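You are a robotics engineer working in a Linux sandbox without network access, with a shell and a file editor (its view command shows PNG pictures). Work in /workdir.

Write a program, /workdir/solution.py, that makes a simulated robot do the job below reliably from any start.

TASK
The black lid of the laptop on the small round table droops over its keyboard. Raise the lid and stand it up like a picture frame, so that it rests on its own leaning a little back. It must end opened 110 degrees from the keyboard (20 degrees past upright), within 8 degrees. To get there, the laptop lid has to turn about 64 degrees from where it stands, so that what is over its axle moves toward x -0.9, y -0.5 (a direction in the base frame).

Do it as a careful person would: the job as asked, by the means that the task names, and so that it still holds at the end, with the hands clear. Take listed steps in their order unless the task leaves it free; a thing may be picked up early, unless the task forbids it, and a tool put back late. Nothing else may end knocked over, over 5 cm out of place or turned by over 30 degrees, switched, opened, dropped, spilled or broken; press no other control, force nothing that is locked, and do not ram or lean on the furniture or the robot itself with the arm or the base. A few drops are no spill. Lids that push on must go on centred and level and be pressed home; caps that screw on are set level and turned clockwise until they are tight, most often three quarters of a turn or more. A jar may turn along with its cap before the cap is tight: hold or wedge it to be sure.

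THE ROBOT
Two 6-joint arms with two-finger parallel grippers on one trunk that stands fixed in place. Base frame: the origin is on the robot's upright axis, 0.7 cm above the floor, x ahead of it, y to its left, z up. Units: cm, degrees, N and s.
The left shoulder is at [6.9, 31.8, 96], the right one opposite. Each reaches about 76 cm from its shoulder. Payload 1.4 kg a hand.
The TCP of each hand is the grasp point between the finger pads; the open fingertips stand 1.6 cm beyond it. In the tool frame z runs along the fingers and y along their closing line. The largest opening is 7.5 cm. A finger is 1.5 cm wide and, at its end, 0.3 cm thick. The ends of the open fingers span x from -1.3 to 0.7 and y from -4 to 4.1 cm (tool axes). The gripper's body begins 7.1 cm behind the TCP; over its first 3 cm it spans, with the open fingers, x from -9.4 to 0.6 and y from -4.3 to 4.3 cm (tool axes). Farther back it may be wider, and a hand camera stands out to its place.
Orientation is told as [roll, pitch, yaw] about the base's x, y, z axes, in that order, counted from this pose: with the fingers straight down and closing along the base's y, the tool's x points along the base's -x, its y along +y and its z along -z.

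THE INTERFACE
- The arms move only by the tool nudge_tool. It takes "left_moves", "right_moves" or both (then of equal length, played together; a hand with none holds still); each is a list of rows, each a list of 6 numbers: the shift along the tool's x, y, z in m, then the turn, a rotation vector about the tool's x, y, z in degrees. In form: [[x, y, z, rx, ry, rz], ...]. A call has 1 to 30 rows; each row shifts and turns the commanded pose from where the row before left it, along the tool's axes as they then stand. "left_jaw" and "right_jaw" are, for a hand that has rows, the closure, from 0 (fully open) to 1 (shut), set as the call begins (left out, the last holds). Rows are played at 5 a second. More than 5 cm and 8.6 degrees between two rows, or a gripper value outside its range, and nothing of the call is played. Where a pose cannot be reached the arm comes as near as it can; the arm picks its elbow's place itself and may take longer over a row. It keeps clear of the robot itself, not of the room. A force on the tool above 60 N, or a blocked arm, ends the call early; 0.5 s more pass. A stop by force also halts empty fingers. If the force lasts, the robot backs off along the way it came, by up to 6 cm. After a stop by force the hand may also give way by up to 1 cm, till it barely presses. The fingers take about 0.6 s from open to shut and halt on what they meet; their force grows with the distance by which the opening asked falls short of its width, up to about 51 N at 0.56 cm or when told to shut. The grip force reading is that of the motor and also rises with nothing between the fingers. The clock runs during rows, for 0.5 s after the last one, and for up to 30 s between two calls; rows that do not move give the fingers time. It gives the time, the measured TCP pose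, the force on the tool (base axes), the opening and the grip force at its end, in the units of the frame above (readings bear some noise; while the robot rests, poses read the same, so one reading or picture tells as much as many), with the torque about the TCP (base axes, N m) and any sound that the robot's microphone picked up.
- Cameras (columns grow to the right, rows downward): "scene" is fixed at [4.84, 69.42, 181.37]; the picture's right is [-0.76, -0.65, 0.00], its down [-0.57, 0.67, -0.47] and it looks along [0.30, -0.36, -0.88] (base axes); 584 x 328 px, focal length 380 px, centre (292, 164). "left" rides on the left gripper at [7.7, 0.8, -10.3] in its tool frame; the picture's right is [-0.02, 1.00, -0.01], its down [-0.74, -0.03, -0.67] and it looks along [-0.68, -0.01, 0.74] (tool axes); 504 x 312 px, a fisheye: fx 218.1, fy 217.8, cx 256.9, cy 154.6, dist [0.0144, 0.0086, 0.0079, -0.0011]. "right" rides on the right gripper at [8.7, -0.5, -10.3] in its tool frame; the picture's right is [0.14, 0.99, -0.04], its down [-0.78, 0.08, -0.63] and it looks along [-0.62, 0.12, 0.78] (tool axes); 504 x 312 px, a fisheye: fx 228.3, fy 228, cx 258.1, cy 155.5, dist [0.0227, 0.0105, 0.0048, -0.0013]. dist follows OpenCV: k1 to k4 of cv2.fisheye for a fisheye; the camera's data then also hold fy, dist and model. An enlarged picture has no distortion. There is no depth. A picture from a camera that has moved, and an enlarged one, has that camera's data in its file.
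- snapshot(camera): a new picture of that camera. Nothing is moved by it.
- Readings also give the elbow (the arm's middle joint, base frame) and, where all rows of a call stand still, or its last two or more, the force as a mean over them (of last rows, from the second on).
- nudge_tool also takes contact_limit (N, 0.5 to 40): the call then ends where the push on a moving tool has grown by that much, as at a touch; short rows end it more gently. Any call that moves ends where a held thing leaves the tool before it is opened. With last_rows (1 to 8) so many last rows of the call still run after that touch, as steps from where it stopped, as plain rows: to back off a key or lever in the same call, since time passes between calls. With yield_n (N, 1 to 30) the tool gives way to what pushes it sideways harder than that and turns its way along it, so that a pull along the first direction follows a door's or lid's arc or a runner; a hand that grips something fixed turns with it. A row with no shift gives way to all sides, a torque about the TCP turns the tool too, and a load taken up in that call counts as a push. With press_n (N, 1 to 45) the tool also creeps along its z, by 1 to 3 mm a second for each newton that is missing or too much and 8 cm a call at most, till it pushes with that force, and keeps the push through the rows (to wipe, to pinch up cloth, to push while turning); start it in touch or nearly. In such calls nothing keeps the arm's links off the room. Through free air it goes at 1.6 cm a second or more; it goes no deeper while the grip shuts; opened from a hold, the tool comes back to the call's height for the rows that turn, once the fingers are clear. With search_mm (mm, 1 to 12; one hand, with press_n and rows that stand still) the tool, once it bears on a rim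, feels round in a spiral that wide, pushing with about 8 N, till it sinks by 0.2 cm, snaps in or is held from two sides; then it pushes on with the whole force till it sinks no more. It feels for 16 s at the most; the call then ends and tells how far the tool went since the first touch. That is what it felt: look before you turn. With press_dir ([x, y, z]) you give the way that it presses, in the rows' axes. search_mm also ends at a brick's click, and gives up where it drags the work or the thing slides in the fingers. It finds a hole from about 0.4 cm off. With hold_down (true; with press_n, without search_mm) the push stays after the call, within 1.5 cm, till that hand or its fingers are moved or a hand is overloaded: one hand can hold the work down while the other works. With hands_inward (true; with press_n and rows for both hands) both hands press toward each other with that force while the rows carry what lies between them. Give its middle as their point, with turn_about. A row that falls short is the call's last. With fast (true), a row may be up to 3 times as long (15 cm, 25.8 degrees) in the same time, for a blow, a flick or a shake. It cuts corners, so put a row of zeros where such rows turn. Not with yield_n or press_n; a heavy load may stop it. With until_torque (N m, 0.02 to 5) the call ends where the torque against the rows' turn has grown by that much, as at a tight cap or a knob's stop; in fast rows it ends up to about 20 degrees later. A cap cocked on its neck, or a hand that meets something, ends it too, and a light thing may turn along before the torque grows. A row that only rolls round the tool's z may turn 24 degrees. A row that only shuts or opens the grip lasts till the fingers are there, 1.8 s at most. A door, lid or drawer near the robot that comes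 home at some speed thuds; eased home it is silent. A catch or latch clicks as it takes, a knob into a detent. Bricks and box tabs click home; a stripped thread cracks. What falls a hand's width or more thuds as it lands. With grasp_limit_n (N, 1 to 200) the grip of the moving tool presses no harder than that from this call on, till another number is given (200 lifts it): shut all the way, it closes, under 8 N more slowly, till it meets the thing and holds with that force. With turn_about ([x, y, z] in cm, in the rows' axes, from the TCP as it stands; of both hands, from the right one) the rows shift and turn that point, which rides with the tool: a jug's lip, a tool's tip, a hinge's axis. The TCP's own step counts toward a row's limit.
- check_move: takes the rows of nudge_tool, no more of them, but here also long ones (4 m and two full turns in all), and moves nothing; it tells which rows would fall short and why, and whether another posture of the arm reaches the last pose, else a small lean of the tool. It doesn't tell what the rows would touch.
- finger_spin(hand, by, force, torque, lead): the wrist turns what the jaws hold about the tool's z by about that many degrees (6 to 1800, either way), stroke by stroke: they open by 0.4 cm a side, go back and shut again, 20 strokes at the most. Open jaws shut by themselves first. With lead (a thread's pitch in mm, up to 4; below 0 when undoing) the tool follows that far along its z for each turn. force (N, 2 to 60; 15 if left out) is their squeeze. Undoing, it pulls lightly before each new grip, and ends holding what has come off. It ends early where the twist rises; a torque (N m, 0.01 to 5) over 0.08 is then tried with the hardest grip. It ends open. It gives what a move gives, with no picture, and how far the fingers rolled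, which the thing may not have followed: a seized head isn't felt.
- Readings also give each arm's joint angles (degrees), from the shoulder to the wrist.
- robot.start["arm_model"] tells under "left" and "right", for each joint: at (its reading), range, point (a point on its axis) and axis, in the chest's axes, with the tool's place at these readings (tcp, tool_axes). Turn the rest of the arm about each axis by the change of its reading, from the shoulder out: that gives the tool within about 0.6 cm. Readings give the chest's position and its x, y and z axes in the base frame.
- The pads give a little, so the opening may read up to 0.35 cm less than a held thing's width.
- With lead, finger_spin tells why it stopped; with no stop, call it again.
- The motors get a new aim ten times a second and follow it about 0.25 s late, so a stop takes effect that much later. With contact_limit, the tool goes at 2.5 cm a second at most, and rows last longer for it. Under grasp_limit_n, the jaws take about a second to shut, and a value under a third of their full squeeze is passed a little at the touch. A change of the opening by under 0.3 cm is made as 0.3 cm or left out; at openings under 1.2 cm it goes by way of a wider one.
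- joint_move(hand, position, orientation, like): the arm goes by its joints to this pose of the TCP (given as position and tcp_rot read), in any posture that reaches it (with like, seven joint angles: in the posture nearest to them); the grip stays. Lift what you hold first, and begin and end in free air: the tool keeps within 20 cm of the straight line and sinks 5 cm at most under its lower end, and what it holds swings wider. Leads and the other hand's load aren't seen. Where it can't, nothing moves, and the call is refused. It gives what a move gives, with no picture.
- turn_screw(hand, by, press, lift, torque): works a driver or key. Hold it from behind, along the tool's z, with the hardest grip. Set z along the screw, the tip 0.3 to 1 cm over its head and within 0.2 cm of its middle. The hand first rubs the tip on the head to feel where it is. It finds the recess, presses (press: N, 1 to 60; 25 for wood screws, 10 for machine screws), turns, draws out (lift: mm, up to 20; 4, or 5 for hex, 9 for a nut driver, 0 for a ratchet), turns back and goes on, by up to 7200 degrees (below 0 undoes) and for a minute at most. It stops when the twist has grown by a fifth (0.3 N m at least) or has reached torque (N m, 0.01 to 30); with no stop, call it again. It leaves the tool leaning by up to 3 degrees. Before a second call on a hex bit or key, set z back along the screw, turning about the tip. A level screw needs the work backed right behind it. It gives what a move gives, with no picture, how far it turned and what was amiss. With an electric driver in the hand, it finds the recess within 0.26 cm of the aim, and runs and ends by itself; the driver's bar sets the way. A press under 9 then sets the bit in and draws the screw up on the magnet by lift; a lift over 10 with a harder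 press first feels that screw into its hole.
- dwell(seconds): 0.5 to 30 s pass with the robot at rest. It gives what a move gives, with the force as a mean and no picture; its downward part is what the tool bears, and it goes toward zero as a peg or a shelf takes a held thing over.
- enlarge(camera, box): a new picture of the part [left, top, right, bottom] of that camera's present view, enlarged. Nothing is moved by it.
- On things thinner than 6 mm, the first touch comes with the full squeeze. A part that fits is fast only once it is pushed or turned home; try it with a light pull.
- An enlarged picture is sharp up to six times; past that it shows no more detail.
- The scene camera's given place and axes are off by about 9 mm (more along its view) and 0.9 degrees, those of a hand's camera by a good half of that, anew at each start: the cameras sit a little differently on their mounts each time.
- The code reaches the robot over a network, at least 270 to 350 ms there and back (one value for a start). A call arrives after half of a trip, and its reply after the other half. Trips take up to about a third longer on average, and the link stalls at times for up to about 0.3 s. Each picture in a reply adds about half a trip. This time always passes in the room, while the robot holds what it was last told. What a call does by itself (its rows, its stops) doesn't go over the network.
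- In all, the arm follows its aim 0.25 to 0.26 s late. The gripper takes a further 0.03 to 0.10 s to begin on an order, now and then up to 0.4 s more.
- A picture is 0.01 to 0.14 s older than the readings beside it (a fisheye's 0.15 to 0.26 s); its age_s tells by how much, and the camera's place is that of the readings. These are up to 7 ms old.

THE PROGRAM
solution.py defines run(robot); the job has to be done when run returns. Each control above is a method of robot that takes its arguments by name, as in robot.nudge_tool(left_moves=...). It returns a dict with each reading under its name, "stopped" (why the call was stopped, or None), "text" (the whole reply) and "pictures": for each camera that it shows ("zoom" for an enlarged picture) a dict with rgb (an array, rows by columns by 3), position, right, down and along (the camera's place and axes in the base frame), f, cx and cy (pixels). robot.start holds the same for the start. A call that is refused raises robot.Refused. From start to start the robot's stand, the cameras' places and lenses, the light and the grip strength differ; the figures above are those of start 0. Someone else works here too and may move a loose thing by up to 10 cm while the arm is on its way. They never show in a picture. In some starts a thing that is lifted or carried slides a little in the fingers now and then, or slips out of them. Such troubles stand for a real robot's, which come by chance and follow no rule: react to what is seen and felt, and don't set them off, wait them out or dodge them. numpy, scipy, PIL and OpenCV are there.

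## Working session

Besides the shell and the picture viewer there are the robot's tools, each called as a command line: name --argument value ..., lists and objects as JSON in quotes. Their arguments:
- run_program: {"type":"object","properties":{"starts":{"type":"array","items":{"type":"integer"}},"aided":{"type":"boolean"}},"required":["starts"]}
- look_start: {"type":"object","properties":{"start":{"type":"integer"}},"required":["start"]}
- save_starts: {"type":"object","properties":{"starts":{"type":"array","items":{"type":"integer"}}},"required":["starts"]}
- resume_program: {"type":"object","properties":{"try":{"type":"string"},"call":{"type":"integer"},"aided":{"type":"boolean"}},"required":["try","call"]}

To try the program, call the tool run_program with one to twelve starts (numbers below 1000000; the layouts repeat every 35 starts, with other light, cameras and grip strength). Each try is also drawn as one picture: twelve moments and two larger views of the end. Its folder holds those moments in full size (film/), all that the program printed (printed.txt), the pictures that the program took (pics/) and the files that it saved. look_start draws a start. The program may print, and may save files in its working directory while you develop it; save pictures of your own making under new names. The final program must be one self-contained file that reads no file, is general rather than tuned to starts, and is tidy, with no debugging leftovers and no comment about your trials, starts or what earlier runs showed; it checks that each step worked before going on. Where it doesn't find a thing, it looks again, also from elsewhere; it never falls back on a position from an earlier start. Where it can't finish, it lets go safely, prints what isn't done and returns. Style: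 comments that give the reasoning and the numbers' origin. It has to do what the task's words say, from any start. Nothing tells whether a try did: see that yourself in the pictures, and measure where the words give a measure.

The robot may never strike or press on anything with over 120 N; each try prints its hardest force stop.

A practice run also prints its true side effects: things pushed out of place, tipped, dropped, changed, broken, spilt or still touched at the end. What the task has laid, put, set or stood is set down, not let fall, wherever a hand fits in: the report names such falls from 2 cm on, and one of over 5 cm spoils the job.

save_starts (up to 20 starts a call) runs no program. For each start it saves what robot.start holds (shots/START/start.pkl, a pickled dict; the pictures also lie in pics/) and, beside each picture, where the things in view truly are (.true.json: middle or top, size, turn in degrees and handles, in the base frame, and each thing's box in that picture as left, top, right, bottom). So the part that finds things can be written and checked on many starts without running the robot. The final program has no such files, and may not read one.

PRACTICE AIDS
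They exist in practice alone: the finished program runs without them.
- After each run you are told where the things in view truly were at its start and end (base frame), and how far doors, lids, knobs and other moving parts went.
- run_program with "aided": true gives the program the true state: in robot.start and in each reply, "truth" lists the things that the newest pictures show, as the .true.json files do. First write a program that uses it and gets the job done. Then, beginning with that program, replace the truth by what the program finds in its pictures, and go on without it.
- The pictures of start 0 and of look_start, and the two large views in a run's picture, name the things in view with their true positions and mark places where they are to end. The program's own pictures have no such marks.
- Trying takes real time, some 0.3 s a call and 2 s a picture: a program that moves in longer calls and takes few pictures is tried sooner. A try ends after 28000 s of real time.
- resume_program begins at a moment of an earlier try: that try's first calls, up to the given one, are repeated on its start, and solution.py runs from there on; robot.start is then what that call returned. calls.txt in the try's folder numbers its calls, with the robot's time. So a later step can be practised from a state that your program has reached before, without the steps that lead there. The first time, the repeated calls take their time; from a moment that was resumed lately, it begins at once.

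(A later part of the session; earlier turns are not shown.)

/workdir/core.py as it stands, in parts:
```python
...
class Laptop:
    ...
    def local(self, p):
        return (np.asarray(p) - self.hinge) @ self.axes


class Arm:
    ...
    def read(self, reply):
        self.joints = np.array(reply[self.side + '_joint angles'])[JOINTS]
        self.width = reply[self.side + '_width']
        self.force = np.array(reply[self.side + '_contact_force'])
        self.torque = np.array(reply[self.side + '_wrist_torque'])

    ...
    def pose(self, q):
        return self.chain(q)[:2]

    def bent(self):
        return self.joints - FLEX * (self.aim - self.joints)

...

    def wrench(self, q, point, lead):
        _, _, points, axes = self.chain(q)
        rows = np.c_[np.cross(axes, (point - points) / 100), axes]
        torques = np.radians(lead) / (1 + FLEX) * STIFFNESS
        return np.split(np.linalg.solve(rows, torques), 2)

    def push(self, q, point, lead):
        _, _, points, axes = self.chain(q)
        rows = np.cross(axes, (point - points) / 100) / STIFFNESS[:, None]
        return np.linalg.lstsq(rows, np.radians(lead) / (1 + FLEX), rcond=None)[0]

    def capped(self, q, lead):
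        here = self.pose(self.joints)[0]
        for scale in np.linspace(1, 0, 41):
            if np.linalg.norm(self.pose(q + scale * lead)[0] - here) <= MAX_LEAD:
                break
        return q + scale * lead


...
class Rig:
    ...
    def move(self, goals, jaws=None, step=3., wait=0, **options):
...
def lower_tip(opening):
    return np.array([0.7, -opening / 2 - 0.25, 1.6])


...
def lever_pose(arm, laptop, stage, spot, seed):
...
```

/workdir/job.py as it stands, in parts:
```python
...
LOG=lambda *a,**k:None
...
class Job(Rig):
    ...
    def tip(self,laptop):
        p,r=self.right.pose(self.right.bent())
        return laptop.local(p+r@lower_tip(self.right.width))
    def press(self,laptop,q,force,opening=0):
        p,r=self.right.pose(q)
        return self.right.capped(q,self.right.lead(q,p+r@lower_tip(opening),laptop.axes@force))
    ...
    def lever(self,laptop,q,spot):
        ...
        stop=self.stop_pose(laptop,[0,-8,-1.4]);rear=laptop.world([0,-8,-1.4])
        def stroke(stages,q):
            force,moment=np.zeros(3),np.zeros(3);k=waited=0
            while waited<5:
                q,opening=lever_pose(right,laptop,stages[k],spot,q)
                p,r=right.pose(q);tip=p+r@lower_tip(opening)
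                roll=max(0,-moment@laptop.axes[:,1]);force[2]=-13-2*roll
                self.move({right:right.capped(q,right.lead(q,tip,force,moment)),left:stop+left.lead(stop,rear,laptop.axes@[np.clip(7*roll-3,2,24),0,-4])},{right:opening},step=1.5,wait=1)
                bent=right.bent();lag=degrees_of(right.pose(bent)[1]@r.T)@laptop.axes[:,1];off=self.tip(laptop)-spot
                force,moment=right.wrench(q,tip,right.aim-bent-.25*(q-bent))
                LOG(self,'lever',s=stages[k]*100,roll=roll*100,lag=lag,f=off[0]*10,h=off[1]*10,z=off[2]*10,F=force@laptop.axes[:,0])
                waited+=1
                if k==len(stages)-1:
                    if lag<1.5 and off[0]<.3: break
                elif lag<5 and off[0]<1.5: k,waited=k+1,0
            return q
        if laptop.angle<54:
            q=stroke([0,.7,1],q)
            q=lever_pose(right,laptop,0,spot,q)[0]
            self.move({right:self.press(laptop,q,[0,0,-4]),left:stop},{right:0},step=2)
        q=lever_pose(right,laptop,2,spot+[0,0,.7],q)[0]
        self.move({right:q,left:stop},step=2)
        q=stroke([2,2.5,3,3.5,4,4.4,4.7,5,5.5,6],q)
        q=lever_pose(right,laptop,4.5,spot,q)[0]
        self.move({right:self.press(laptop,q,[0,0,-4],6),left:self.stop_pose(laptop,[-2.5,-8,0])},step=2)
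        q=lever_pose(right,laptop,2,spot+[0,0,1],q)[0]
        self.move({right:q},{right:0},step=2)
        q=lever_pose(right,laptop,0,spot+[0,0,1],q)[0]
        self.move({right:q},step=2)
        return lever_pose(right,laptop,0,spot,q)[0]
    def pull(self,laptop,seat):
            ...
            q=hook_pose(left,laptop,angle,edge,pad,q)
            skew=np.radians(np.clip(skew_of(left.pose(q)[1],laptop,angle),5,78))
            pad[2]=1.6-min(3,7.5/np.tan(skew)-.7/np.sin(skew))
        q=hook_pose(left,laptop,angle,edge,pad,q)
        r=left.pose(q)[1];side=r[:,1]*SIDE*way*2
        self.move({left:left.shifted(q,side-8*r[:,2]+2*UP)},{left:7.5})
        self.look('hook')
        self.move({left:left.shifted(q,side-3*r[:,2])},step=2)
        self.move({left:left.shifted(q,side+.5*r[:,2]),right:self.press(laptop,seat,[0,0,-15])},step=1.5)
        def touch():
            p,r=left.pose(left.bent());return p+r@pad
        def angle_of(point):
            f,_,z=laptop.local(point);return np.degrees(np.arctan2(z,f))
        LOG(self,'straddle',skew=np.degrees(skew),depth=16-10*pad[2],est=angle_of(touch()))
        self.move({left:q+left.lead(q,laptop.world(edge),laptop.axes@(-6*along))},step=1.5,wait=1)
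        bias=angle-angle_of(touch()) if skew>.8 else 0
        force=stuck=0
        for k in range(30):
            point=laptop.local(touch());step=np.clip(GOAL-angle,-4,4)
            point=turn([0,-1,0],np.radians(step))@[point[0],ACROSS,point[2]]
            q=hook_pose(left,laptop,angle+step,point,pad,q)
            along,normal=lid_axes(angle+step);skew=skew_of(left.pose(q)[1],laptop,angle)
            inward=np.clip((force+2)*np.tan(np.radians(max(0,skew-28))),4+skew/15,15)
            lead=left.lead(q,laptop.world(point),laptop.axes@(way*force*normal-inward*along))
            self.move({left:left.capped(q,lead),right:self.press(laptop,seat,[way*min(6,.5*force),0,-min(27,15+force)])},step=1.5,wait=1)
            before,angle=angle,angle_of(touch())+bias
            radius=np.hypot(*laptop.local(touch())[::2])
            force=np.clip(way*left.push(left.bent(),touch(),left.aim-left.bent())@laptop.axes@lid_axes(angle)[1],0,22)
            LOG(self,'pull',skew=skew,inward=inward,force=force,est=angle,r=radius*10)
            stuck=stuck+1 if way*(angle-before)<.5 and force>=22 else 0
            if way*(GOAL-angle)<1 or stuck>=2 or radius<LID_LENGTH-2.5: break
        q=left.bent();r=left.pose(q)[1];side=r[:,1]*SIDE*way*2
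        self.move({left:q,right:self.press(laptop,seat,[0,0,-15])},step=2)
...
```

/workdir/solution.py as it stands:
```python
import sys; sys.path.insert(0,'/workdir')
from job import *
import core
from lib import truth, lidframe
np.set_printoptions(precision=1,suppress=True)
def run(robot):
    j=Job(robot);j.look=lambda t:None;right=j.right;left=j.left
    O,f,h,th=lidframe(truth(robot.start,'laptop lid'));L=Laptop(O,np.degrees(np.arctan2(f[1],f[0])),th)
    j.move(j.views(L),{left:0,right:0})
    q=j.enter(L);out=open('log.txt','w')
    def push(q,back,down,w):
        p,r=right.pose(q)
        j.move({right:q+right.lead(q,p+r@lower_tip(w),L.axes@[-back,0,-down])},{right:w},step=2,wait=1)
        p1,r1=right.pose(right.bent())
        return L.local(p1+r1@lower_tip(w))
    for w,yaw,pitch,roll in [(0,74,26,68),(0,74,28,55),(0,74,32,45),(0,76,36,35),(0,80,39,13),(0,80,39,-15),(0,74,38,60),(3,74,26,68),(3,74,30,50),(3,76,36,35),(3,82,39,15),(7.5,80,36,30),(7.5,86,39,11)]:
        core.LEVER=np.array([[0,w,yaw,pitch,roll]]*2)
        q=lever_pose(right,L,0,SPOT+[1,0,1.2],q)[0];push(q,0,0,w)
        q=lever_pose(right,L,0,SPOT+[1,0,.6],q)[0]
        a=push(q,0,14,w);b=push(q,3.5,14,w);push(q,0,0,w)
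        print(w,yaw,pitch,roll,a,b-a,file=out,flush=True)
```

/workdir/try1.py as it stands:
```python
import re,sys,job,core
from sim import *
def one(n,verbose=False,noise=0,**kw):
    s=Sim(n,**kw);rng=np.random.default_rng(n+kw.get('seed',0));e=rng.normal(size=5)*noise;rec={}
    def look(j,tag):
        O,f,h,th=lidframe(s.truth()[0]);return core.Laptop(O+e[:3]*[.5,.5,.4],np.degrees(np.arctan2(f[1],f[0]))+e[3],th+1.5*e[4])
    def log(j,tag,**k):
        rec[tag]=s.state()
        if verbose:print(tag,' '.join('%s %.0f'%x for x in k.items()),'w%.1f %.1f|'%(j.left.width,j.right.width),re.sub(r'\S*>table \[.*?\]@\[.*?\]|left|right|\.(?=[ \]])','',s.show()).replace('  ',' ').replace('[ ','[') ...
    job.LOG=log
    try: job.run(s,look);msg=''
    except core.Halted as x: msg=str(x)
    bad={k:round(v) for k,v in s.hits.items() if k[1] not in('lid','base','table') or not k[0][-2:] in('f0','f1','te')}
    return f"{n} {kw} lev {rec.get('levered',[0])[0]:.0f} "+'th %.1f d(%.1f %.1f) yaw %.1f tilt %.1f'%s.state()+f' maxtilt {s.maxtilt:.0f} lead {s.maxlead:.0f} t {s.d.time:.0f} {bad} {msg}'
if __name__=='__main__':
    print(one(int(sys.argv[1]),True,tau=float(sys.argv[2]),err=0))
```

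```bash
cd /workdir && python - <<'E'
s=open('job.py').read()
i=s.index("        def stroke");j=s.index("        if laptop.angle<54")
s=s[:i]+'''        def stroke(stages,q):
            heave,trim=0.,np.zeros(3);k=waited=0
            while waited<5:
                q,opening=lever_pose(right,laptop,stages[k],spot,q)
                on_tool=[-9.4,max(4.3,opening/2+2.8),-7]
                p,r=right.pose(q);tip,heel=p+r@lower_tip(opening),p+r@on_tool
                f,_,z=laptop.local(heel);normal=laptop.axes@[-z,0,f]/np.hypot(f,z)
                trim[2]=-13-.3*heave
                lead=right.lead(q,tip,laptop.axes@trim)+right.lead(q,heel,heave*normal)
                self.move({right:right.capped(q,lead),left:stop+left.lead(stop,rear,laptop.axes@[max(2,heave-4),0,-4])},{right:opening},step=1.5,wait=1)
                p,r=right.pose(right.bent());lag=(heel-p-r@on_tool)@normal;off=self.tip(laptop)-spot
                LOG(self,'lever',s=stages[k]*100,heave=heave,lag=lag*10,f=off[0]*10,h=off[1]*10,z=off[2]*10,tf=trim[0],th=trim[1],H=np.degrees(np.arctan2(z,f)))
                heave=np.clip(heave+3*lag,0,30);trim=np.clip(trim-.55*off,-6,6)
                waited+=1
                if k==len(stages)-1:
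                    if lag<.3: break
                elif lag<1.5: k,waited=k+1,0
            return q
'''+s[j:]
open('job.py','w').write(s)
s=open('core.py').read()
i=s.index('    def wrench');j=s.index('    def push');s=s[:i]+s[j:]
open('core.py','w').write(s)
E
python try1.py 8 3 2>&1 | cut -c1-220
```

```text
seated z -0 f 143 w-0.0 -0.0| th 50.5 d(-0.0 0.0) yaw 0.0 tilt 0.0 f1>base [1  2 -10]@[14 -12 -0]
lever s 0 heave 0 lag 1 f -2 h -6 z -0 tf 0 th 0 H 28 w-0.0 -0.0| th 50.5 d(0.0 0.0) yaw 0.0 tilt 0.0 f1>base [1  2 -13]@[14 -12 -0]
lever s 70 heave 0 lag 2 f -2 h -6 z -0 tf 0 th 0 H 36 w-0.0 5.2| th 50.5 d(0.0 0.0) yaw 0.0 tilt 0.0 f1>base [1  1 -13]@[14 -12 -0]
lever s 100 heave 1 lag 4 f -2 h -6 z -0 tf 0 th 1 H 41 w-0.0 7.4| th 50.5 d(-0.0 0.0) yaw 0.0 tilt 0.0 f0>lid [-5 2 5]@[10 -14 12] f1>base [3 -1 -17]@[14 -12 -0]
lever s 100 heave 2 lag 4 f -1 h -6 z -0 tf 0 th 1 H 41 w-0.0 7.4| th 50.5 d(0.0 0.0) yaw 0.0 tilt 0.0 f0>lid [-7 3 6]@[10 -13 12] f1>base [4 -1 -17]@[14 -12 -0]
lever s 100 heave 3 lag 4 f -1 h -6 z -0 tf 0 th 1 H 41 w-0.0 7.4| th 50.5 d(0.0 0.0) yaw 0.1 tilt 0.0 f0>lid [-9 3 6]@[10 -13 12] f1>base [5 -1 -17]@[14 -12 -0]
lever s 100 heave 5 lag 4 f -1 h -6 z -0 tf 0 th 2 H 41 w-0.0 7.4| th 50.5 d(0.0 0.0) yaw 0.1 tilt 0.0 f0>lid [-10  3  7]@[10 -13 12] f1>base [6 -0 -17]@[14 -12 -0]
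lever s 100 heave 6 lag 3 f 0 h -6 z -0 tf 0 th 2 H 41 w-0.0 7.4| th 50.5 d(0.0 0.0) yaw 0.1 tilt 0.0 f0>lid [-9 3 5]@[10 -13 12] f1>base [5  0 -15]@[15 -12 -0]
lever s 200 heave 0 lag 1 f -1 h -5 z -0 tf 0 th 0 H 41 w-0.0 -0.0| th 50.5 d(0.0 0.0) yaw 0.1 tilt 0.0 f1>base [0  0 -13]@[14 -12 -0]
lever s 250 heave 0 lag 1 f 1 h -2 z -0 tf 0 th 0 H 45 w-0.0 -0.0| th 50.5 d(0.0 0.0) yaw 0.1 tilt 0.0 f1>base [-0  0 -13]@[15 -11 -0]
lever s 300 heave 1 lag 3 f 3 h -3 z -0 tf -0 th 0 H 48 w-0.0 -0.0| th 50.5 d(0.0 0.0) yaw 0.1 tilt 0.0 plate>lid [-3 0 1]@[12 -12 15] f1>base [0 -0 -14]@[15 -11 -0]
lever s 350 heave 2 lag 12 f 20 h -9 z -0 tf -0 th 1 H 51 w-0.0 2.0| th 50.5 d(-0.0 -0.0) yaw -0.1 tilt 0.0 f0>base [5 -0 -0]@[0 -8 -1] plate>lid [-9 -1 4]@[12 -12 15] f1>base [0 -0 -15]@[17 -12 -0]
lever s 400 heave 5 lag 19 f 29 h -16 z -0 tf -1 th 1 H 56 w-0.0 4.0| th 50.8 d(-0.2 -0.1) yaw -0.8 tilt 0.0 f0>base [13 -0 0]@[-0 -8 -1] plate>lid [-15 -1  7]@[12 -13 15] f1>base [-0  0 -17]@[17 -13 -0]
lever s 400 heave 11 lag -4 f -19 h 3 z 1 tf -3 th 2 H 56 w-0.0 4.0| th 55.6 d(-0.2 -0.1) yaw -0.8 tilt 0.6 f0>base [14 -0 0]@[-0 -8 -1] plate>lid [-16  1  6]@[10 -13 16] f1>base [-0  0 -17]@[13 -11  0]
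lever s 440 heave 10 lag 3 f -9 h -2 z -0 tf -2 th 2 H 60 w-0.0 5.3| th 56.7 d(-0.2 -0.1) yaw -0.8 tilt 0.0 f0>base [13 -0 -0]@[-0 -8 -1] plate>lid [-7 0 2]@[10 -13 16] f0>lid [-9 0 3]@[9 -10 15] f1>base [0  0 -16]@[14 -
lever s 470 heave 11 lag 8 f 3 h -7 z -0 tf -1 th 2 H 64 w-0.0 6.3| th 58.1 d(-0.2 -0.1) yaw -0.8 tilt 0.0 f0>base [14 -0 -0]@[-0 -8 -1] f0>lid [-17  1  4]@[8 -10 14] f1>base [0 -0 -15]@[15 -12 -0]
lever s 500 heave 13 lag 12 f 8 h -11 z -0 tf -1 th 2 H 67 w-0.0 7.4| th 60.4 d(-0.2 -0.1) yaw -0.8 tilt 0.0 f0>base [16 -0 -0]@[-0 -8 -1] f0>lid [-19  1  4]@[8 -10 14] f1>base [-0  0 -16]@[15 -12 -0]
lever s 550 heave 17 lag -0 f -11 h 2 z -0 tf -2 th 3 H 70 w-0.0 7.4| th 67.4 d(-0.2 -0.1) yaw -0.8 tilt 0.0 f0>base [18 -0 -0]@[-0 -8 -1] f0>lid [-20  2  4]@[5 -10 14] f1>base [-0  0 -17]@[13 -11 -0]
lever s 600 heave 17 lag -7 f -20 h 11 z 7 tf -1 th 3 H 73 w-0.1 7.4| th 69.4 d(-0.3 -0.1) yaw -0.8 tilt 3.3 f0>base [21 -1 1]@[-0 -8 -1] f0>lid [-20  1  2]@[4 -10 15] f1>base [1  0 -17]@[12 -10  1]
levered  w0.0 0.0| th 69.4 d(-0.4 -0.3) yaw -1.5 tilt 0.0 
straddle skew 67 depth 25 est 71 w7.5 -0.0| th 69.4 d(-0.4 -0.2) yaw -1.5 tilt 0.0 f1>lid [6 -0 -2]@[4 -0 15] f1>base [0  0 -15]@[14 -11 -0]
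pull skew 63 inward 8 force 10 est 70 r 223 w7.5 -0.0| th 69.5 d(-0.5 -0.2) yaw -1.3 tilt 0.0 f0>lid [-10  3 -6]@[7 -1 21] f1>base [0 -1 -15]@[14 -11 -0]
pull skew 63 inward 8 force 16 est 72 r 221 w7.5 -0.1| th 69.9 d(-1.1 0.0) yaw -0.0 tilt 0.0 f0>lid [-15  2 -5]@[6 -1 21] f1>base [4 -2 -24]@[14 -10 -0]
pull skew 59 inward 11 force 17 est 75 r 221 w7.5 -0.1| th 72.8 d(-1.4 0.1) yaw 0.7 tilt 0.0 f0>lid [-17  1 -8]@[5 -2 21] f1>base [5 -2 -26]@[14 -10 -0]
pull skew 54 inward 9 force 17 est 80 r 223 w7.5 -0.1| th 77.0 d(-1.4 0.1) yaw 0.7 tilt 0.0 f0>lid [-16  1 -8]@[4 -2 22] f1>base [5 -2 -27]@[14 -10 -0]
pull skew 47 inward 7 force 17 est 84 r 224 w7.5 -0.1| th 81.3 d(-1.4 0.1) yaw 0.8 tilt 0.0 f0>lid [-15  1 -7]@[2 -2 22] f1>base [5 -2 -27]@[14 -10 -0]
pull skew 40 inward 7 force 16 est 88 r 225 w7.5 -0.1| th 85.6 d(-1.4 0.1) yaw 0.8 tilt 0.0 f0>lid [-14  1 -7]@[0 -2 22] f1>base [5 -2 -27]@[14 -10 -0]
pull skew 33 inward 6 force 16 est 92 r 227 w7.5 -0.1| th 89.8 d(-1.4 0.1) yaw 0.8 tilt 0.0 f0>lid [-13  2 -8]@[-1 -2 22] f1>base [5 -2 -27]@[14 -10 -0]
pull skew 27 inward 6 force 16 est 96 r 228 w7.5 -0.1| th 93.6 d(-1.4 0.1) yaw 0.8 tilt 0.0 f0>lid [-13  1 -9]@[-3 -2 22] f1>base [5 -2 -27]@[14 -10 -0]
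pull skew 21 inward 5 force 17 est 99 r 229 w7.5 -0.1| th 96.4 d(-1.4 0.1) yaw 0.8 tilt 0.0 f0>lid [-12  1 -8]@[-4 -2 22] f1>base [5 -2 -27]@[14 -10 -0]
pull skew 18 inward 5 force 16 est 102 r 230 w7.5 -0.1| th 100.1 d(-1.4 0.1) yaw 0.8 tilt 0.0 f0>lid [-11  1 -9]@[-5 -2 22] f1>base [5 -2 -27]@[14 -10 -0]
pull skew 16 inward 5 force 14 est 108 r 231 w7.5 -0.1| th 105.8 d(-1.4 0.1) yaw 0.8 tilt 0.0 f0>lid [-10  2 -11]@[-8 -2 21] f1>base [5 -2 -26]@[14 -10 -0]
pull skew 15 inward 5 force 14 est 109 r 230 w7.5 -0.1| th 106.8 d(-1.4 0.1) yaw 0.8 tilt 0.0 f0>lid [-10  2 -10]@[-8 -2 21] f1>base [5 -2 -26]@[14 -10 -0]
off  w7.5 -0.0| th 106.9 d(-1.4 0.1) yaw 0.8 tilt 0.0 f1>base [0 -0 -2]@[14 -10 -0]
pulled  w7.5 -0.0| th 106.9 d(-1.4 0.1) yaw 0.8 tilt 0.0 f1>base [0 -0 -2]@[14 -10 -0]
end  w0.0 0.0| th 106.9 d(-1.4 0.1) yaw 0.8 tilt 0.0 
8 {'tau': 3.0, 'err': 0} lev 69 th 106.9 d(-1.4 0.1) yaw 0.8 tilt 0.0 maxtilt 3 lead 20 t 87 {} 
```

```bash
cd /workdir && python - <<'E'
s=open('job.py').read()
s=s.replace("""                heave=np.clip(heave+3*lag,0,30);trim=np.clip(trim-.55*off,-6,6)
""","""                heave=np.clip(heave+np.clip(3*lag,-4,3),0,30)
                if stages[k]>1: trim=np.clip(trim-.5*(off-[1.3*lag,0,0]),-6,6)
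""")
s=s.replace("trim[2]=-13-.3*heave","trim[2]=-12-.45*heave")
s=s.replace("while waited<5:","while waited<(12 if heave<30 else 3):")
s=s.replace("elif lag<1.5: k,waited=k+1,0","elif lag<.8: k,waited=k+1,0")
s=s.replace("if lag<.3: break","if lag<.5: break")
s=s.replace("stroke([2,2.5,3,3.5,4,4.4,4.7,5,5.5,6],q)","stroke(np.r_[2:6.01:.2],q)")
s=s.replace("[way*min(6,.5*force),0,-min(27,15+force)]","[way*min(6,2+.4*force),0,-26]")
s=s.replace("right:self.press(laptop,seat,[0,0,-15])},step=1.5)\n        def touch","right:self.press(laptop,seat,[2,0,-26])},step=1.5)\n        def touch")
open('job.py','w').write(s)
E
python try1.py 8 3 2>&1 | cut -c1-200 | grep -v ^pull
```

```text
seated z -0 f 143 w-0.0 -0.0| th 50.5 d(-0.0 0.0) yaw 0.0 tilt 0.0 f1>base [1  2 -10]@[14 -12 -0]
lever s 0 heave 0 lag 1 f -2 h -6 z -0 tf 0 th 0 H 28 w-0.0 -0.0| th 50.5 d(0.0 0.0) yaw 0.0 tilt 0.0 f1>base [1  2 -12]@[14 -12 -0]
lever s 70 heave 0 lag 2 f -2 h -6 z -0 tf 0 th 0 H 36 w-0.0 5.2| th 50.5 d(0.0 0.0) yaw 0.0 tilt 0.0 f1>base [0  1 -13]@[14 -12 -0]
lever s 100 heave 1 lag 4 f -2 h -6 z -0 tf 0 th 0 H 41 w-0.0 7.4| th 50.5 d(-0.0 0.0) yaw -0.0 tilt 0.0 f0>lid [-5 2 5]@[10 -13 12] f1>base [3 -1 -16]@[14 -12 -0]
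lever s 200 heave 0 lag 1 f -1 h -5 z -0 tf 0 th 0 H 41 w-0.0 -0.0| th 50.5 d(-0.0 0.0) yaw -0.0 tilt 0.0 f1>base [0  0 -12]@[14 -12 -0]
lever s 220 heave 0 lag 1 f 1 h -3 z -0 tf 0 th 0 H 43 w-0.0 -0.0| th 50.5 d(-0.0 0.0) yaw -0.1 tilt 0.0 f1>base [-0  0 -12]@[15 -11 -0]
lever s 240 heave 1 lag 1 f 1 h -1 z -0 tf 0 th 0 H 44 w-0.0 -0.0| th 50.5 d(-0.0 0.0) yaw -0.1 tilt 0.0 f1>base [-0  0 -12]@[15 -11 -0]
lever s 260 heave 1 lag 0 f 0 h -0 z -0 tf 0 th 0 H 45 w-0.0 -0.0| th 50.5 d(-0.0 0.0) yaw -0.1 tilt 0.0 f1>base [-0  0 -12]@[15 -11 -0]
lever s 280 heave 1 lag 0 f -0 h 0 z -0 tf 0 th 0 H 47 w-0.0 -0.0| th 50.5 d(-0.0 0.0) yaw -0.1 tilt 0.0 f1>base [-0  0 -12]@[14 -11 -0]
lever s 300 heave 1 lag 2 f 2 h -1 z -0 tf 0 th 0 H 48 w-0.0 -0.0| th 50.5 d(-0.0 0.0) yaw -0.1 tilt 0.0 f0>base [1 -0 -0]@[0 -8 -1] plate>lid [-2 0 1]@[12 -12 15] f1>base [0 -0 -13]@[15 -11 -0]
lever s 320 heave 2 lag 6 f 9 h -4 z -0 tf 0 th 1 H 49 w-0.0 0.8| th 50.5 d(-0.0 0.0) yaw -0.1 tilt 0.0 f0>base [2 -0 -0]@[0 -8 -1] plate>lid [-6 0 2]@[12 -12 15] f1>base [0 -0 -13]@[15 -11 -0]
lever s 340 heave 4 lag 10 f 16 h -7 z -0 tf 0 th 1 H 50 w-0.0 1.6| th 50.5 d(-0.0 -0.0) yaw -0.2 tilt 0.0 f0>base [6 -0 -0]@[0 -8 -1] plate>lid [-10 -1  4]@[12 -12 15] f1>base [0 -0 -14]@[16 -12 -0]
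lever s 340 heave 7 lag 10 f 16 h -7 z -0 tf 0 th 1 H 50 w-0.0 1.6| th 50.5 d(-0.1 -0.0) yaw -0.2 tilt 0.0 f0>base [9 -0 0]@[0 -8 -1] plate>lid [-12  1  6]@[12 -12 15] f1>base [-0 -0 -15]@[16 -12 -0]
lever s 340 heave 10 lag 10 f 15 h -7 z -0 tf -0 th 1 H 50 w-0.0 1.6| th 50.6 d(-0.1 -0.0) yaw -0.3 tilt 0.0 f0>base [12 -0 -0]@[0 -8 -1] plate>lid [-14  0  7]@[12 -12 15] f1>base [-0  0 -16]@[16 -12 
lever s 340 heave 13 lag 7 f 9 h -5 z -0 tf -0 th 2 H 50 w-0.0 1.6| th 51.2 d(-0.1 -0.0) yaw -0.4 tilt 0.0 f0>base [15 -0 -0]@[-0 -8 -1] plate>lid [-16 -0  6]@[12 -12 15] f1>base [-0  0 -15]@[15 -12 -
lever s 360 heave 15 lag 2 f -2 h 0 z 1 tf -0 th 2 H 52 w-0.0 2.4| th 53.1 d(-0.1 -0.0) yaw -0.4 tilt 0.3 f0>base [15 -0 -0]@[-0 -8 -1] plate>lid [-16  0  6]@[11 -12 16] f1>base [-0  0 -15]@[14 -11  0
lever s 380 heave 15 lag 1 f -4 h 2 z 1 tf 0 th 2 H 53 w-0.0 3.2| th 54.3 d(-0.1 -0.0) yaw -0.4 tilt 0.3 f0>base [15 -0 -0]@[-0 -8 -1] plate>lid [-17  0  6]@[11 -12 16] f1>base [-0  0 -15]@[14 -11  0]
lever s 400 heave 16 lag 1 f -5 h 2 z 0 tf 0 th 2 H 56 w-0.0 4.0| th 55.7 d(-0.1 -0.0) yaw -0.4 tilt 0.1 f0>base [16 -0 -0]@[-0 -8 -1] plate>lid [-17  1  5]@[10 -12 16] f1>base [-0  0 -16]@[14 -11  0]
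lever s 420 heave 16 lag 1 f -5 h 3 z -0 tf 1 th 2 H 58 w-0.0 4.7| th 56.7 d(-0.1 -0.0) yaw -0.4 tilt 0.0 f0>base [16 -0 -0]@[-0 -8 -1] plate>lid [-17  0  5]@[10 -12 16] f1>base [-0  0 -16]@[14 -11 -0
lever s 440 heave 16 lag 2 f -3 h 2 z 0 tf 1 th 2 H 60 w-0.0 5.3| th 57.3 d(-0.1 -0.1) yaw -0.4 tilt 0.2 f0>base [16 -0 -0]@[-0 -8 -1] plate>lid [-11  1  3]@[10 -12 16] f0>lid [-7 0 2]@[9 -10 14] f1>b
lever s 460 heave 17 lag 6 f 3 h -3 z -0 tf 1 th 2 H 62 w-0.0 6.0| th 58.4 d(-0.1 -0.1) yaw -0.4 tilt 0.0 f0>base [16 -0 -0]@[-0 -8 -1] f0>lid [-18  0  4]@[8 -10 14] f1>base [0 -0 -16]@[15 -11 -0]
lever s 480 heave 19 lag 8 f 8 h -5 z -0 tf 1 th 2 H 65 w-0.0 6.7| th 59.8 d(-0.1 -0.1) yaw -0.4 tilt 0.0 f0>base [17 -0 -0]@[-0 -8 -1] f0>lid [-19  1  4]@[8 -10 14] f1>base [0  0 -16]@[15 -12 -0]
lever s 480 heave 21 lag 8 f 8 h -5 z -0 tf 2 th 2 H 65 w-0.0 6.7| th 60.0 d(-0.1 -0.1) yaw -0.4 tilt 0.0 f0>base [16 -0 0]@[-0 -8 -1] f0>lid [-20  1  4]@[8 -10 14] f1>base [-0  0 -16]@[15 -11 -0]
lever s 500 heave 23 lag -0 f -5 h 2 z -0 tf 2 th 2 H 67 w-0.0 7.4| th 65.5 d(-0.1 -0.1) yaw -0.4 tilt 0.0 f0>base [19 -0 -0]@[-0 -8 -1] f0>lid [-20  2  4]@[6 -9 15] f1>base [-0  0 -18]@[14 -11 -0]
lever s 520 heave 23 lag -1 f -9 h 3 z 0 tf 2 th 2 H 68 w-0.0 7.4| th 66.8 d(-0.1 -0.1) yaw -0.4 tilt 0.1 f0>base [19 -0 -0]@[-0 -8 -1] f0>lid [-21  2  2]@[6 -9 15] f1>base [-0  0 -16]@[14 -11  0]
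lever s 540 heave 23 lag -2 f -10 h 5 z 2 tf 2 th 2 H 69 w-0.0 7.4| th 67.5 d(-0.1 -0.1) yaw -0.4 tilt 0.7 f0>base [19 -0 0]@[-0 -8 -1] f0>lid [-21  1  1]@[6 -9 15] f1>base [0  0 -17]@[13 -10  0]
lever s 560 heave 22 lag -1 f -10 h 6 z 2 tf 3 th 2 H 71 w-0.0 7.4| th 68.3 d(-0.1 -0.1) yaw -0.4 tilt 0.9 f0>base [18 -0 1]@[-0 -8 -1] f0>lid [-21  0  1]@[5 -9 14] f1>base [1  0 -16]@[14 -10  0]
lever s 580 heave 22 lag 2 f -3 h 1 z -0 tf 3 th 1 H 72 w-0.0 7.4| th 68.8 d(-0.1 -0.1) yaw -0.4 tilt 0.0 f0>base [17 0 -0]@[-0 -8 -1] f0>lid [-21 -1  1]@[5 -10 14] f1>base [0  0 -16]@[14 -11 -0]
lever s 600 heave 23 lag 5 f 2 h -0 z -0 tf 3 th 1 H 73 w-0.0 7.4| th 68.8 d(-0.1 -0.1) yaw -0.4 tilt 0.0 f0>base [17 0 -0]@[-0 -8 -1] f0>lid [-22 -1  1]@[5 -10 13] f1>base [0  0 -16]@[15 -11 -0]
levered  w0.0 0.0| th 68.8 d(-0.1 -0.1) yaw -0.4 tilt 0.0 
straddle skew 68 depth 23 est 70 w7.5 -0.0| th 68.8 d(-0.1 -0.0) yaw -0.4 tilt 0.0 f1>lid [6 -0 -2]@[5 -0 15] f1>base [2  0 -24]@[14 -11 -0]
off  w7.5 -0.0| th 106.4 d(-1.4 0.4) yaw 3.2 tilt 0.0 f1>base [0 -0 -2]@[14 -10 -0]
straddle skew 15 depth 30 est 102 w7.5 -0.1| th 106.4 d(-1.4 0.4) yaw 3.2 tilt 0.0 f1>base [2 -1 -25]@[14 -10 -0]
off  w7.5 -0.0| th 110.3 d(-1.3 0.4) yaw 3.3 tilt 0.0 f1>base [0 -0 -2]@[14 -10 -0]
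end  w0.0 0.0| th 110.3 d(-1.3 0.4) yaw 3.3 tilt 0.0 
8 {'tau': 3.0, 'err': 0} lev 69 th 110.3 d(-1.3 0.4) yaw 3.3 tilt 0.0 maxtilt 1 lead 20 t 118 {} 
```

```bash
cd /workdir && cp aided.py solution.py
```

```text
(no output)
```

run_program --starts '[8,3]' --aided true

```text
start 8: the program ran to its end; ended at 124 s after 78 calls; force stops 0; side effects: none; picture: runs/021_start8/film.png
truly, at the start (base frame, cm): laptop lid middle [62.9, -11.0, 85.1], turned to 50.5 degrees (shut 0.0, open 130.0); laptop cable plug middle [60.7, -26.5, 75.5], turned 164.0 degrees; adapter lead middle [60.8, -32.6, 75.0]; small screwdriver middle [39.6, -6.1, 75.4], turned 140.0 degrees; parts carton middle [62.7, 21.1, 79.6], turned 75.0 degrees; parts box lid middle [60.1, 11.9, 79.4], turned 77.0 degrees; small parts box middle [60.1, 11.9, 77.1], turned 77.0 degrees; small screwdriver middle [34.8, 1.3, 75.4], turned -67.0 degrees; laptop middle [67.5, -12.3, 75.5], turned 164.0 degrees; water bottle middle [75.0, 11.0, 88.3], turned 54.0 degrees; usb cable middle [77.4, -24.0, 74.4]; bottle cap middle [75.0, 11.0, 103.1], turned 54.0 degrees
truly, at the end (base frame, cm): laptop lid middle [51.4, -7.1, 86.5], turned to 110.2 degrees (shut 0.0, open 130.0); adapter lead middle [59.5, -32.1, 75.2]; laptop cable plug middle [59.3, -25.9, 75.5], turned 162.0 degrees; small screwdriver middle [39.6, -6.1, 75.4], turned 140.0 degrees; small screwdriver middle [34.8, 1.3, 75.4], turned -67.0 degrees; usb adapter middle [63.9, -36.2, 72.5], turned 24.0 degrees; parts box lid middle [60.1, 11.9, 79.4], turned 77.0 degrees; bottle cap middle [75.0, 11.0, 103.1], turned 54.0 degrees; laptop power key middle [62.6, 2.3, 76.3], slid to -0.0 (shut 0.0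, open 0.1); small parts box middle [60.1, 11.9, 77.1], turned 77.0 degrees; laptop middle [66.5, -11.9, 75.5], turned 162.0 degrees; usb cable middle [77.3, -24.7, 74.4]; parts carton middle [62.7, 21.1, 79.6], turned 75.0 degrees; water bottle middle [75.0, 11.0, 88.3], turned 54.0 degrees
truly, parts that move: laptop lid turns from 0 (shut) to 130 (open) degrees: 50.5 at the start, 50.2 to 110.2 on the way, 110.2 at the end; laptop power key slides from 0 (shut) to 1 (open) mm: -0 at the start, -0 to -0 on the way, -0 at the end
start th 50.5 d(0.0 0.0) yaw 0.0
between th 64.6 d(-0.9 0.5) yaw -1.8
between th 110.2 d(-1.1 0.5) yaw -1.3
end th 110.2 d(-1.1 0.5) yaw -1.3

start 3: the program ran to its end; ended at 183 s after 114 calls; force stops 0; side effects: none; picture: runs/021_start3/film.png
truly, at the start (base frame, cm): laptop lid middle [58.7, -4.1, 85.5], turned to 60.4 degrees (shut 0.0, open 130.0); parts carton middle [57.6, 28.2, 78.8], turned 101.0 degrees; parts box lid middle [56.1, 18.8, 78.7], turned 89.0 degrees; adapter lead middle [58.3, -26.2, 74.3]; small parts box middle [56.1, 18.8, 76.4], turned 89.0 degrees; laptop cable plug middle [58.2, -20.1, 74.8], turned 164.0 degrees; usb adapter middle [62.6, -29.4, 71.1], turned 6.0 degrees; small screwdriver middle [34.7, -2.1, 74.8], turned 104.0 degrees; small screwdriver middle [27.8, 4.3, 74.8], turned -59.0 degrees; water bottle middle [71.2, 16.3, 87.6], turned 93.0 degrees; usb cable middle [69.6, -17.1, 74.9]; bottle cap middle [71.2, 16.3, 102.5], turned 93.0 degrees; laptop middle [64.9, -5.9, 74.8], turned 164.0 degrees
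truly, at the end (base frame, cm): laptop lid middle [48.2, -1.8, 86.4], turned to 101.1 degrees (shut 0.0, open 130.0); adapter lead middle [57.0, -25.5, 74.6]; laptop cable plug middle [56.7, -19.2, 74.8], turned 169.0 degrees; small screwdriver middle [34.7, -2.1, 74.8], turned 104.0 degrees; usb adapter middle [60.9, -29.9, 71.6], turned 19.0 degrees; small screwdriver middle [27.8, 4.3, 74.8], turned -59.0 degrees; parts box lid middle [56.1, 18.8, 78.7], turned 89.0 degrees; usb cable middle [70.3, -18.3, 74.4]; bottle cap middle [71.2, 16.3, 102.5], turned 93.0 degrees; small parts box middle [56.1, 18.8, 76.4], turned 89.0 degrees; laptop middle [62.1, -4.5, 74.8], turned 169.0 degrees; water bottle middle [71.2, 16.3, 87.6], turned 93.0 degrees; parts carton middle [57.6, 28.2, 78.8], turned 101.0 degrees
truly, parts that move: laptop lid turns from 0 (shut) to 130 (open) degrees: 60.4 at the start, 60.1 to 101.2 on the way, 101.1 at the end; laptop power key slides from 0 (shut) to 1 (open) mm: -0 at the start, -0 to -0 on the way, -0 at the end
start th 60.4 d(0.0 0.0) yaw 0.0
between th 66.4 d(-0.6 0.2) yaw -1.1
between th 100.7 d(-3.4 -0.6) yaw 5.9
between th 100.8 d(-3.2 -0.5) yaw 5.3
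between th 101.0 d(-3.1 -0.5) yaw 5.3
end th 101.1 d(-2.9 -0.4) yaw 4.7
```

```bash
cd /workdir && for s in 8 3; do sed 's/ F \[.*//' runs/021_start$s/log.txt | cut -c1-100; done
```

```text
start th 50.5 d(0.0 0.0) yaw 0.0
views th 50.5 d(0.0 0.0) yaw 0.0
near th 50.5 d(0.0 0.0) yaw 0.0
seated z 8 f 148 w0.0 0.0
lever s 0 heave 0 lag 0 f 3 h -5 z 1 tf 0 th 0 H 30 w0.0 0.0
lever s 70 heave 0 lag 1 f 3 h -4 z 2 tf 0 th 0 H 38 w0.0 5.1
lever s 100 heave 0 lag 1 f 2 h -4 z 1 tf 0 th 0 H 42 w0.0 7.4
lever s 200 heave 0 lag 1 f 4 h -2 z 1 tf 0 th 0 H 43 w0.0 0.0
lever s 220 heave 0 lag 0 f -1 h -2 z 2 tf -0 th 0 H 44 w0.0 0.0
lever s 240 heave 0 lag -1 f -2 h 0 z 2 tf -0 th 0 H 45 w0.0 0.0
lever s 260 heave 0 lag 0 f -1 h -1 z 1 tf -0 th 0 H 47 w0.0 0.0
lever s 280 heave 0 lag -1 f -4 h 1 z 1 tf 0 th 0 H 48 w0.0 0.0
lever s 300 heave 0 lag 1 f 0 h -0 z 0 tf 0 th 0 H 50 w0.0 0.0
lever s 320 heave 0 lag 2 f 2 h -3 z 0 tf 0 th 0 H 51 w0.0 0.8
lever s 340 heave 1 lag 5 f 8 h -4 z -1 tf 0 th 0 H 52 w0.0 1.6
lever s 360 heave 2 lag 8 f 14 h -5 z 1 tf 0 th 0 H 53 w0.0 2.4
lever s 360 heave 5 lag 7 f 13 h -6 z -0 tf -0 th 1 H 53 w0.0 2.4
lever s 380 heave 7 lag 2 f 7 h 2 z 0 tf -0 th 1 H 55 w0.0 3.2
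lever s 400 heave 8 lag 5 f 10 h -0 z -0 tf -0 th 1 H 57 w0.0 4.0
lever s 420 heave 9 lag 8 f 14 h -1 z 0 tf -1 th 1 H 59 w0.0 4.7
lever s 420 heave 12 lag 6 f 11 h -1 z 0 tf -1 th 1 H 59 w0.0 4.7
lever s 440 heave 14 lag 8 f 9 h -3 z 1 tf -1 th 1 H 61 w0.0 5.2
lever s 440 heave 16 lag 5 f 2 h -3 z 0 tf -1 th 1 H 61 w0.0 5.2
lever s 460 heave 18 lag 1 f -9 h -0 z -1 tf -0 th 1 H 64 w0.0 5.9
lever s 480 heave 18 lag 1 f -12 h 0 z -2 tf 0 th 1 H 66 w0.0 6.6
lever s 500 heave 18 lag -1 f -15 h -0 z -2 tf 1 th 1 H 68 w0.0 7.3
lever s 520 heave 18 lag 1 f -14 h 0 z -1 tf 1 th 1 H 69 w0.0 7.3
lever s 540 heave 18 lag 3 f -10 h -1 z -3 tf 2 th 1 H 70 w0.0 7.3
lever s 560 heave 19 lag 4 f -6 h -2 z -2 tf 3 th 1 H 72 w0.0 7.3
lever s 580 heave 20 lag 6 f -1 h -2 z -2 tf 3 th 1 H 73 w0.0 7.3
lever s 600 heave 22 lag 4 f -2 h 0 z -1 tf 4 th 1 H 74 w0.0 7.3
between th 64.6 d(-0.9 0.5) yaw -1.8
levered  w0.0 0.0
hook th 64.6 d(-0.9 0.5) yaw -1.8
straddle skew 72 depth 17 est 65 w7.5 0.0
pull skew 70 inward 9 force 12 est 65 r 225 w7.5 0.0
pull skew 70 inward 12 force 13 est 68 r 226 w7.5 0.0
pull skew 64 inward 11 force 16 est 71 r 224 w7.5 0.0
pull skew 60 inward 11 force 16 est 75 r 224 w7.5 0.0
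pull skew 53 inward 8 force 14 est 80 r 223 w7.5 0.0
pull skew 45 inward 7 force 15 est 84 r 222 w7.5 0.0
pull skew 38 inward 7 force 14 est 89 r 223 w7.5 0.0
pull skew 31 inward 6 force 14 est 93 r 223 w7.5 0.0
pull skew 25 inward 6 force 14 est 97 r 223 w7.5 0.0
pull skew 19 inward 5 force 14 est 103 r 223 w7.5 0.0
pull skew 15 inward 5 force 13 est 108 r 221 w7.5 0.0
pull skew 15 inward 5 force 12 est 111 r 222 w7.5 0.0
off  w7.5 0.0
between th 110.2 d(-1.1 0.5) yaw -1.3
pulled  w7.5 0.0
end th 110.2 d(-1.1 0.5) yaw -1.3
end  w0.0 0.0
start th 60.4 d(0.0 0.0) yaw 0.0
views th 60.4 d(0.0 0.0) yaw 0.0
near th 60.4 d(0.0 0.0) yaw 0.0
seated z 12 f 147 w0.0 0.0
lever s 200 heave 0 lag 2 f -2 h -2 z -3 tf 0 th 0 H 44 w0.0 0.0
lever s 220 heave 1 lag 2 f -3 h -2 z -3 tf 0 th 0 H 45 w0.0 0.0
lever s 240 heave 1 lag 3 f -0 h -2 z -3 tf 0 th 0 H 46 w0.0 0.0
lever s 260 heave 2 lag 1 f -2 h -0 z -4 tf 1 th 0 H 48 w0.0 0.0
lever s 280 heave 2 lag 2 f -2 h 1 z -5 tf 1 th 0 H 49 w0.0 0.0
lever s 300 heave 3 lag 1 f -3 h 1 z -5 tf 1 th 0 H 51 w0.0 0.0
lever s 320 heave 3 lag 1 f -1 h 2 z -4 tf 1 th 0 H 52 w0.0 0.8
lever s 340 heave 4 lag 2 f 0 h 2 z -4 tf 1 th 0 H 53 w0.0 1.6
lever s 360 heave 4 lag 1 f -2 h 2 z -4 tf 2 th 0 H 54 w0.0 2.3
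lever s 380 heave 5 lag 0 f -2 h 2 z -4 tf 2 th -0 H 55 w0.0 3.1
lever s 400 heave 5 lag -1 f -3 h 1 z -5 tf 2 th -0 H 58 w0.0 4.0
lever s 420 heave 4 lag 0 f -2 h -0 z -5 tf 2 th -0 H 60 w0.0 4.7
lever s 440 heave 4 lag -0 f -1 h -0 z -4 tf 2 th -0 H 62 w0.0 5.4
lever s 460 heave 4 lag 2 f 2 h -2 z -5 tf 2 th -0 H 64 w0.0 6.0
lever s 480 heave 5 lag 8 f 10 h -7 z -5 tf 2 th -0 H 67 w0.0 6.7
lever s 480 heave 8 lag 8 f 10 h -6 z -4 tf 2 th 0 H 67 w0.0 6.7
lever s 500 heave 10 lag 8 f 12 h -6 z -4 tf 2 th 1 H 69 w0.0 7.4
lever s 500 heave 12 lag 7 f 10 h -6 z -5 tf 2 th 1 H 69 w0.0 7.4
lever s 520 heave 15 lag 10 f 10 h -7 z -6 tf 2 th 1 H 70 w0.0 7.4
lever s 520 heave 18 lag 10 f 9 h -6 z -6 tf 2 th 1 H 70 w0.0 7.3
lever s 520 heave 20 lag 9 f 9 h -6 z -5 tf 2 th 2 H 70 w0.0 7.3
lever s 520 heave 23 lag 6 f 3 h -4 z -6 tf 3 th 2 H 70 w0.0 7.3
lever s 540 heave 25 lag -3 f -13 h 3 z -4 tf 3 th 2 H 71 w0.0 7.3
lever s 560 heave 24 lag -3 f -14 h 6 z -3 tf 3 th 2 H 72 w0.0 7.3
lever s 580 heave 23 lag -3 f -13 h 7 z 0 tf 4 th 2 H 73 w0.0 7.3
lever s 600 heave 22 lag -0 f -10 h 4 z -1 tf 4 th 1 H 74 w0.0 7.3
between th 66.4 d(-0.6 0.2) yaw -1.1
levered  w0.0 0.0
hook th 66.4 d(-0.6 0.2) yaw -1.1
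straddle skew 57 depth 30 est 66 w7.5 0.0
pull skew 56 inward 8 force 7 est 66 r 223 w7.5 0.0
pull skew 56 inward 8 force 11 est 69 r 219 w7.5 0.0
pull skew 51 inward 7 force 15 est 70 r 220 w7.5 0.0
pull skew 50 inward 7 force 15 est 74 r 223 w7.5 0.0
pull skew 43 inward 7 force 17 est 77 r 225 w7.5 0.0
pull skew 39 inward 7 force 17 est 82 r 227 w7.5 0.0
pull skew 31 inward 6 force 22 est 82 r 228 w7.5 0.0
pull skew 31 inward 6 force 22 est 84 r 228 w7.5 0.0
pull skew 29 inward 6 force 22 est 87 r 230 w7.5 0.0
pull skew 25 inward 6 force 22 est 89 r 230 w7.5 0.0
pull skew 22 inward 5 force 22 est 91 r 231 w7.5 0.0
pull skew 19 inward 5 force 22 est 93 r 231 w7.5 0.0
pull skew 18 inward 5 force 22 est 95 r 233 w7.5 0.0
pull skew 18 inward 5 force 22 est 97 r 227 w7.5 0.0
pull skew 17 inward 5 force 21 est 107 r 192 w7.5 0.0
off  w7.5 0.0
between th 100.7 d(-3.4 -0.6) yaw 5.9
pulled  w7.5 0.0
hook th 100.7 d(-3.4 -0.6) yaw 5.9
straddle skew 15 depth 30 est 91 w7.5 0.0
pull skew 18 inward 5 force 11 est 93 r 175 w7.5 0.0
off  w7.5 0.0
between th 100.8 d(-3.2 -0.5) yaw 5.3
pulled  w7.5 0.0
hook th 100.8 d(-3.2 -0.5) yaw 5.3
straddle skew 15 depth 30 est 91 w7.5 0.0
pull skew 18 inward 5 force 11 est 94 r 174 w7.5 0.0
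off  w7.5 0.0
between th 101.0 d(-3.1 -0.5) yaw 5.3
pulled  w7.5 0.0
hook th 101.1 d(-3.1 -0.5) yaw 5.3
straddle skew 15 depth 30 est 91 w7.5 0.0
pull skew 18 inward 5 force 12 est 94 r 174 w7.5 0.0
off  w7.5 0.0
end th 101.1 d(-2.9 -0.4) yaw 4.7
end  w0.0 0.0
```

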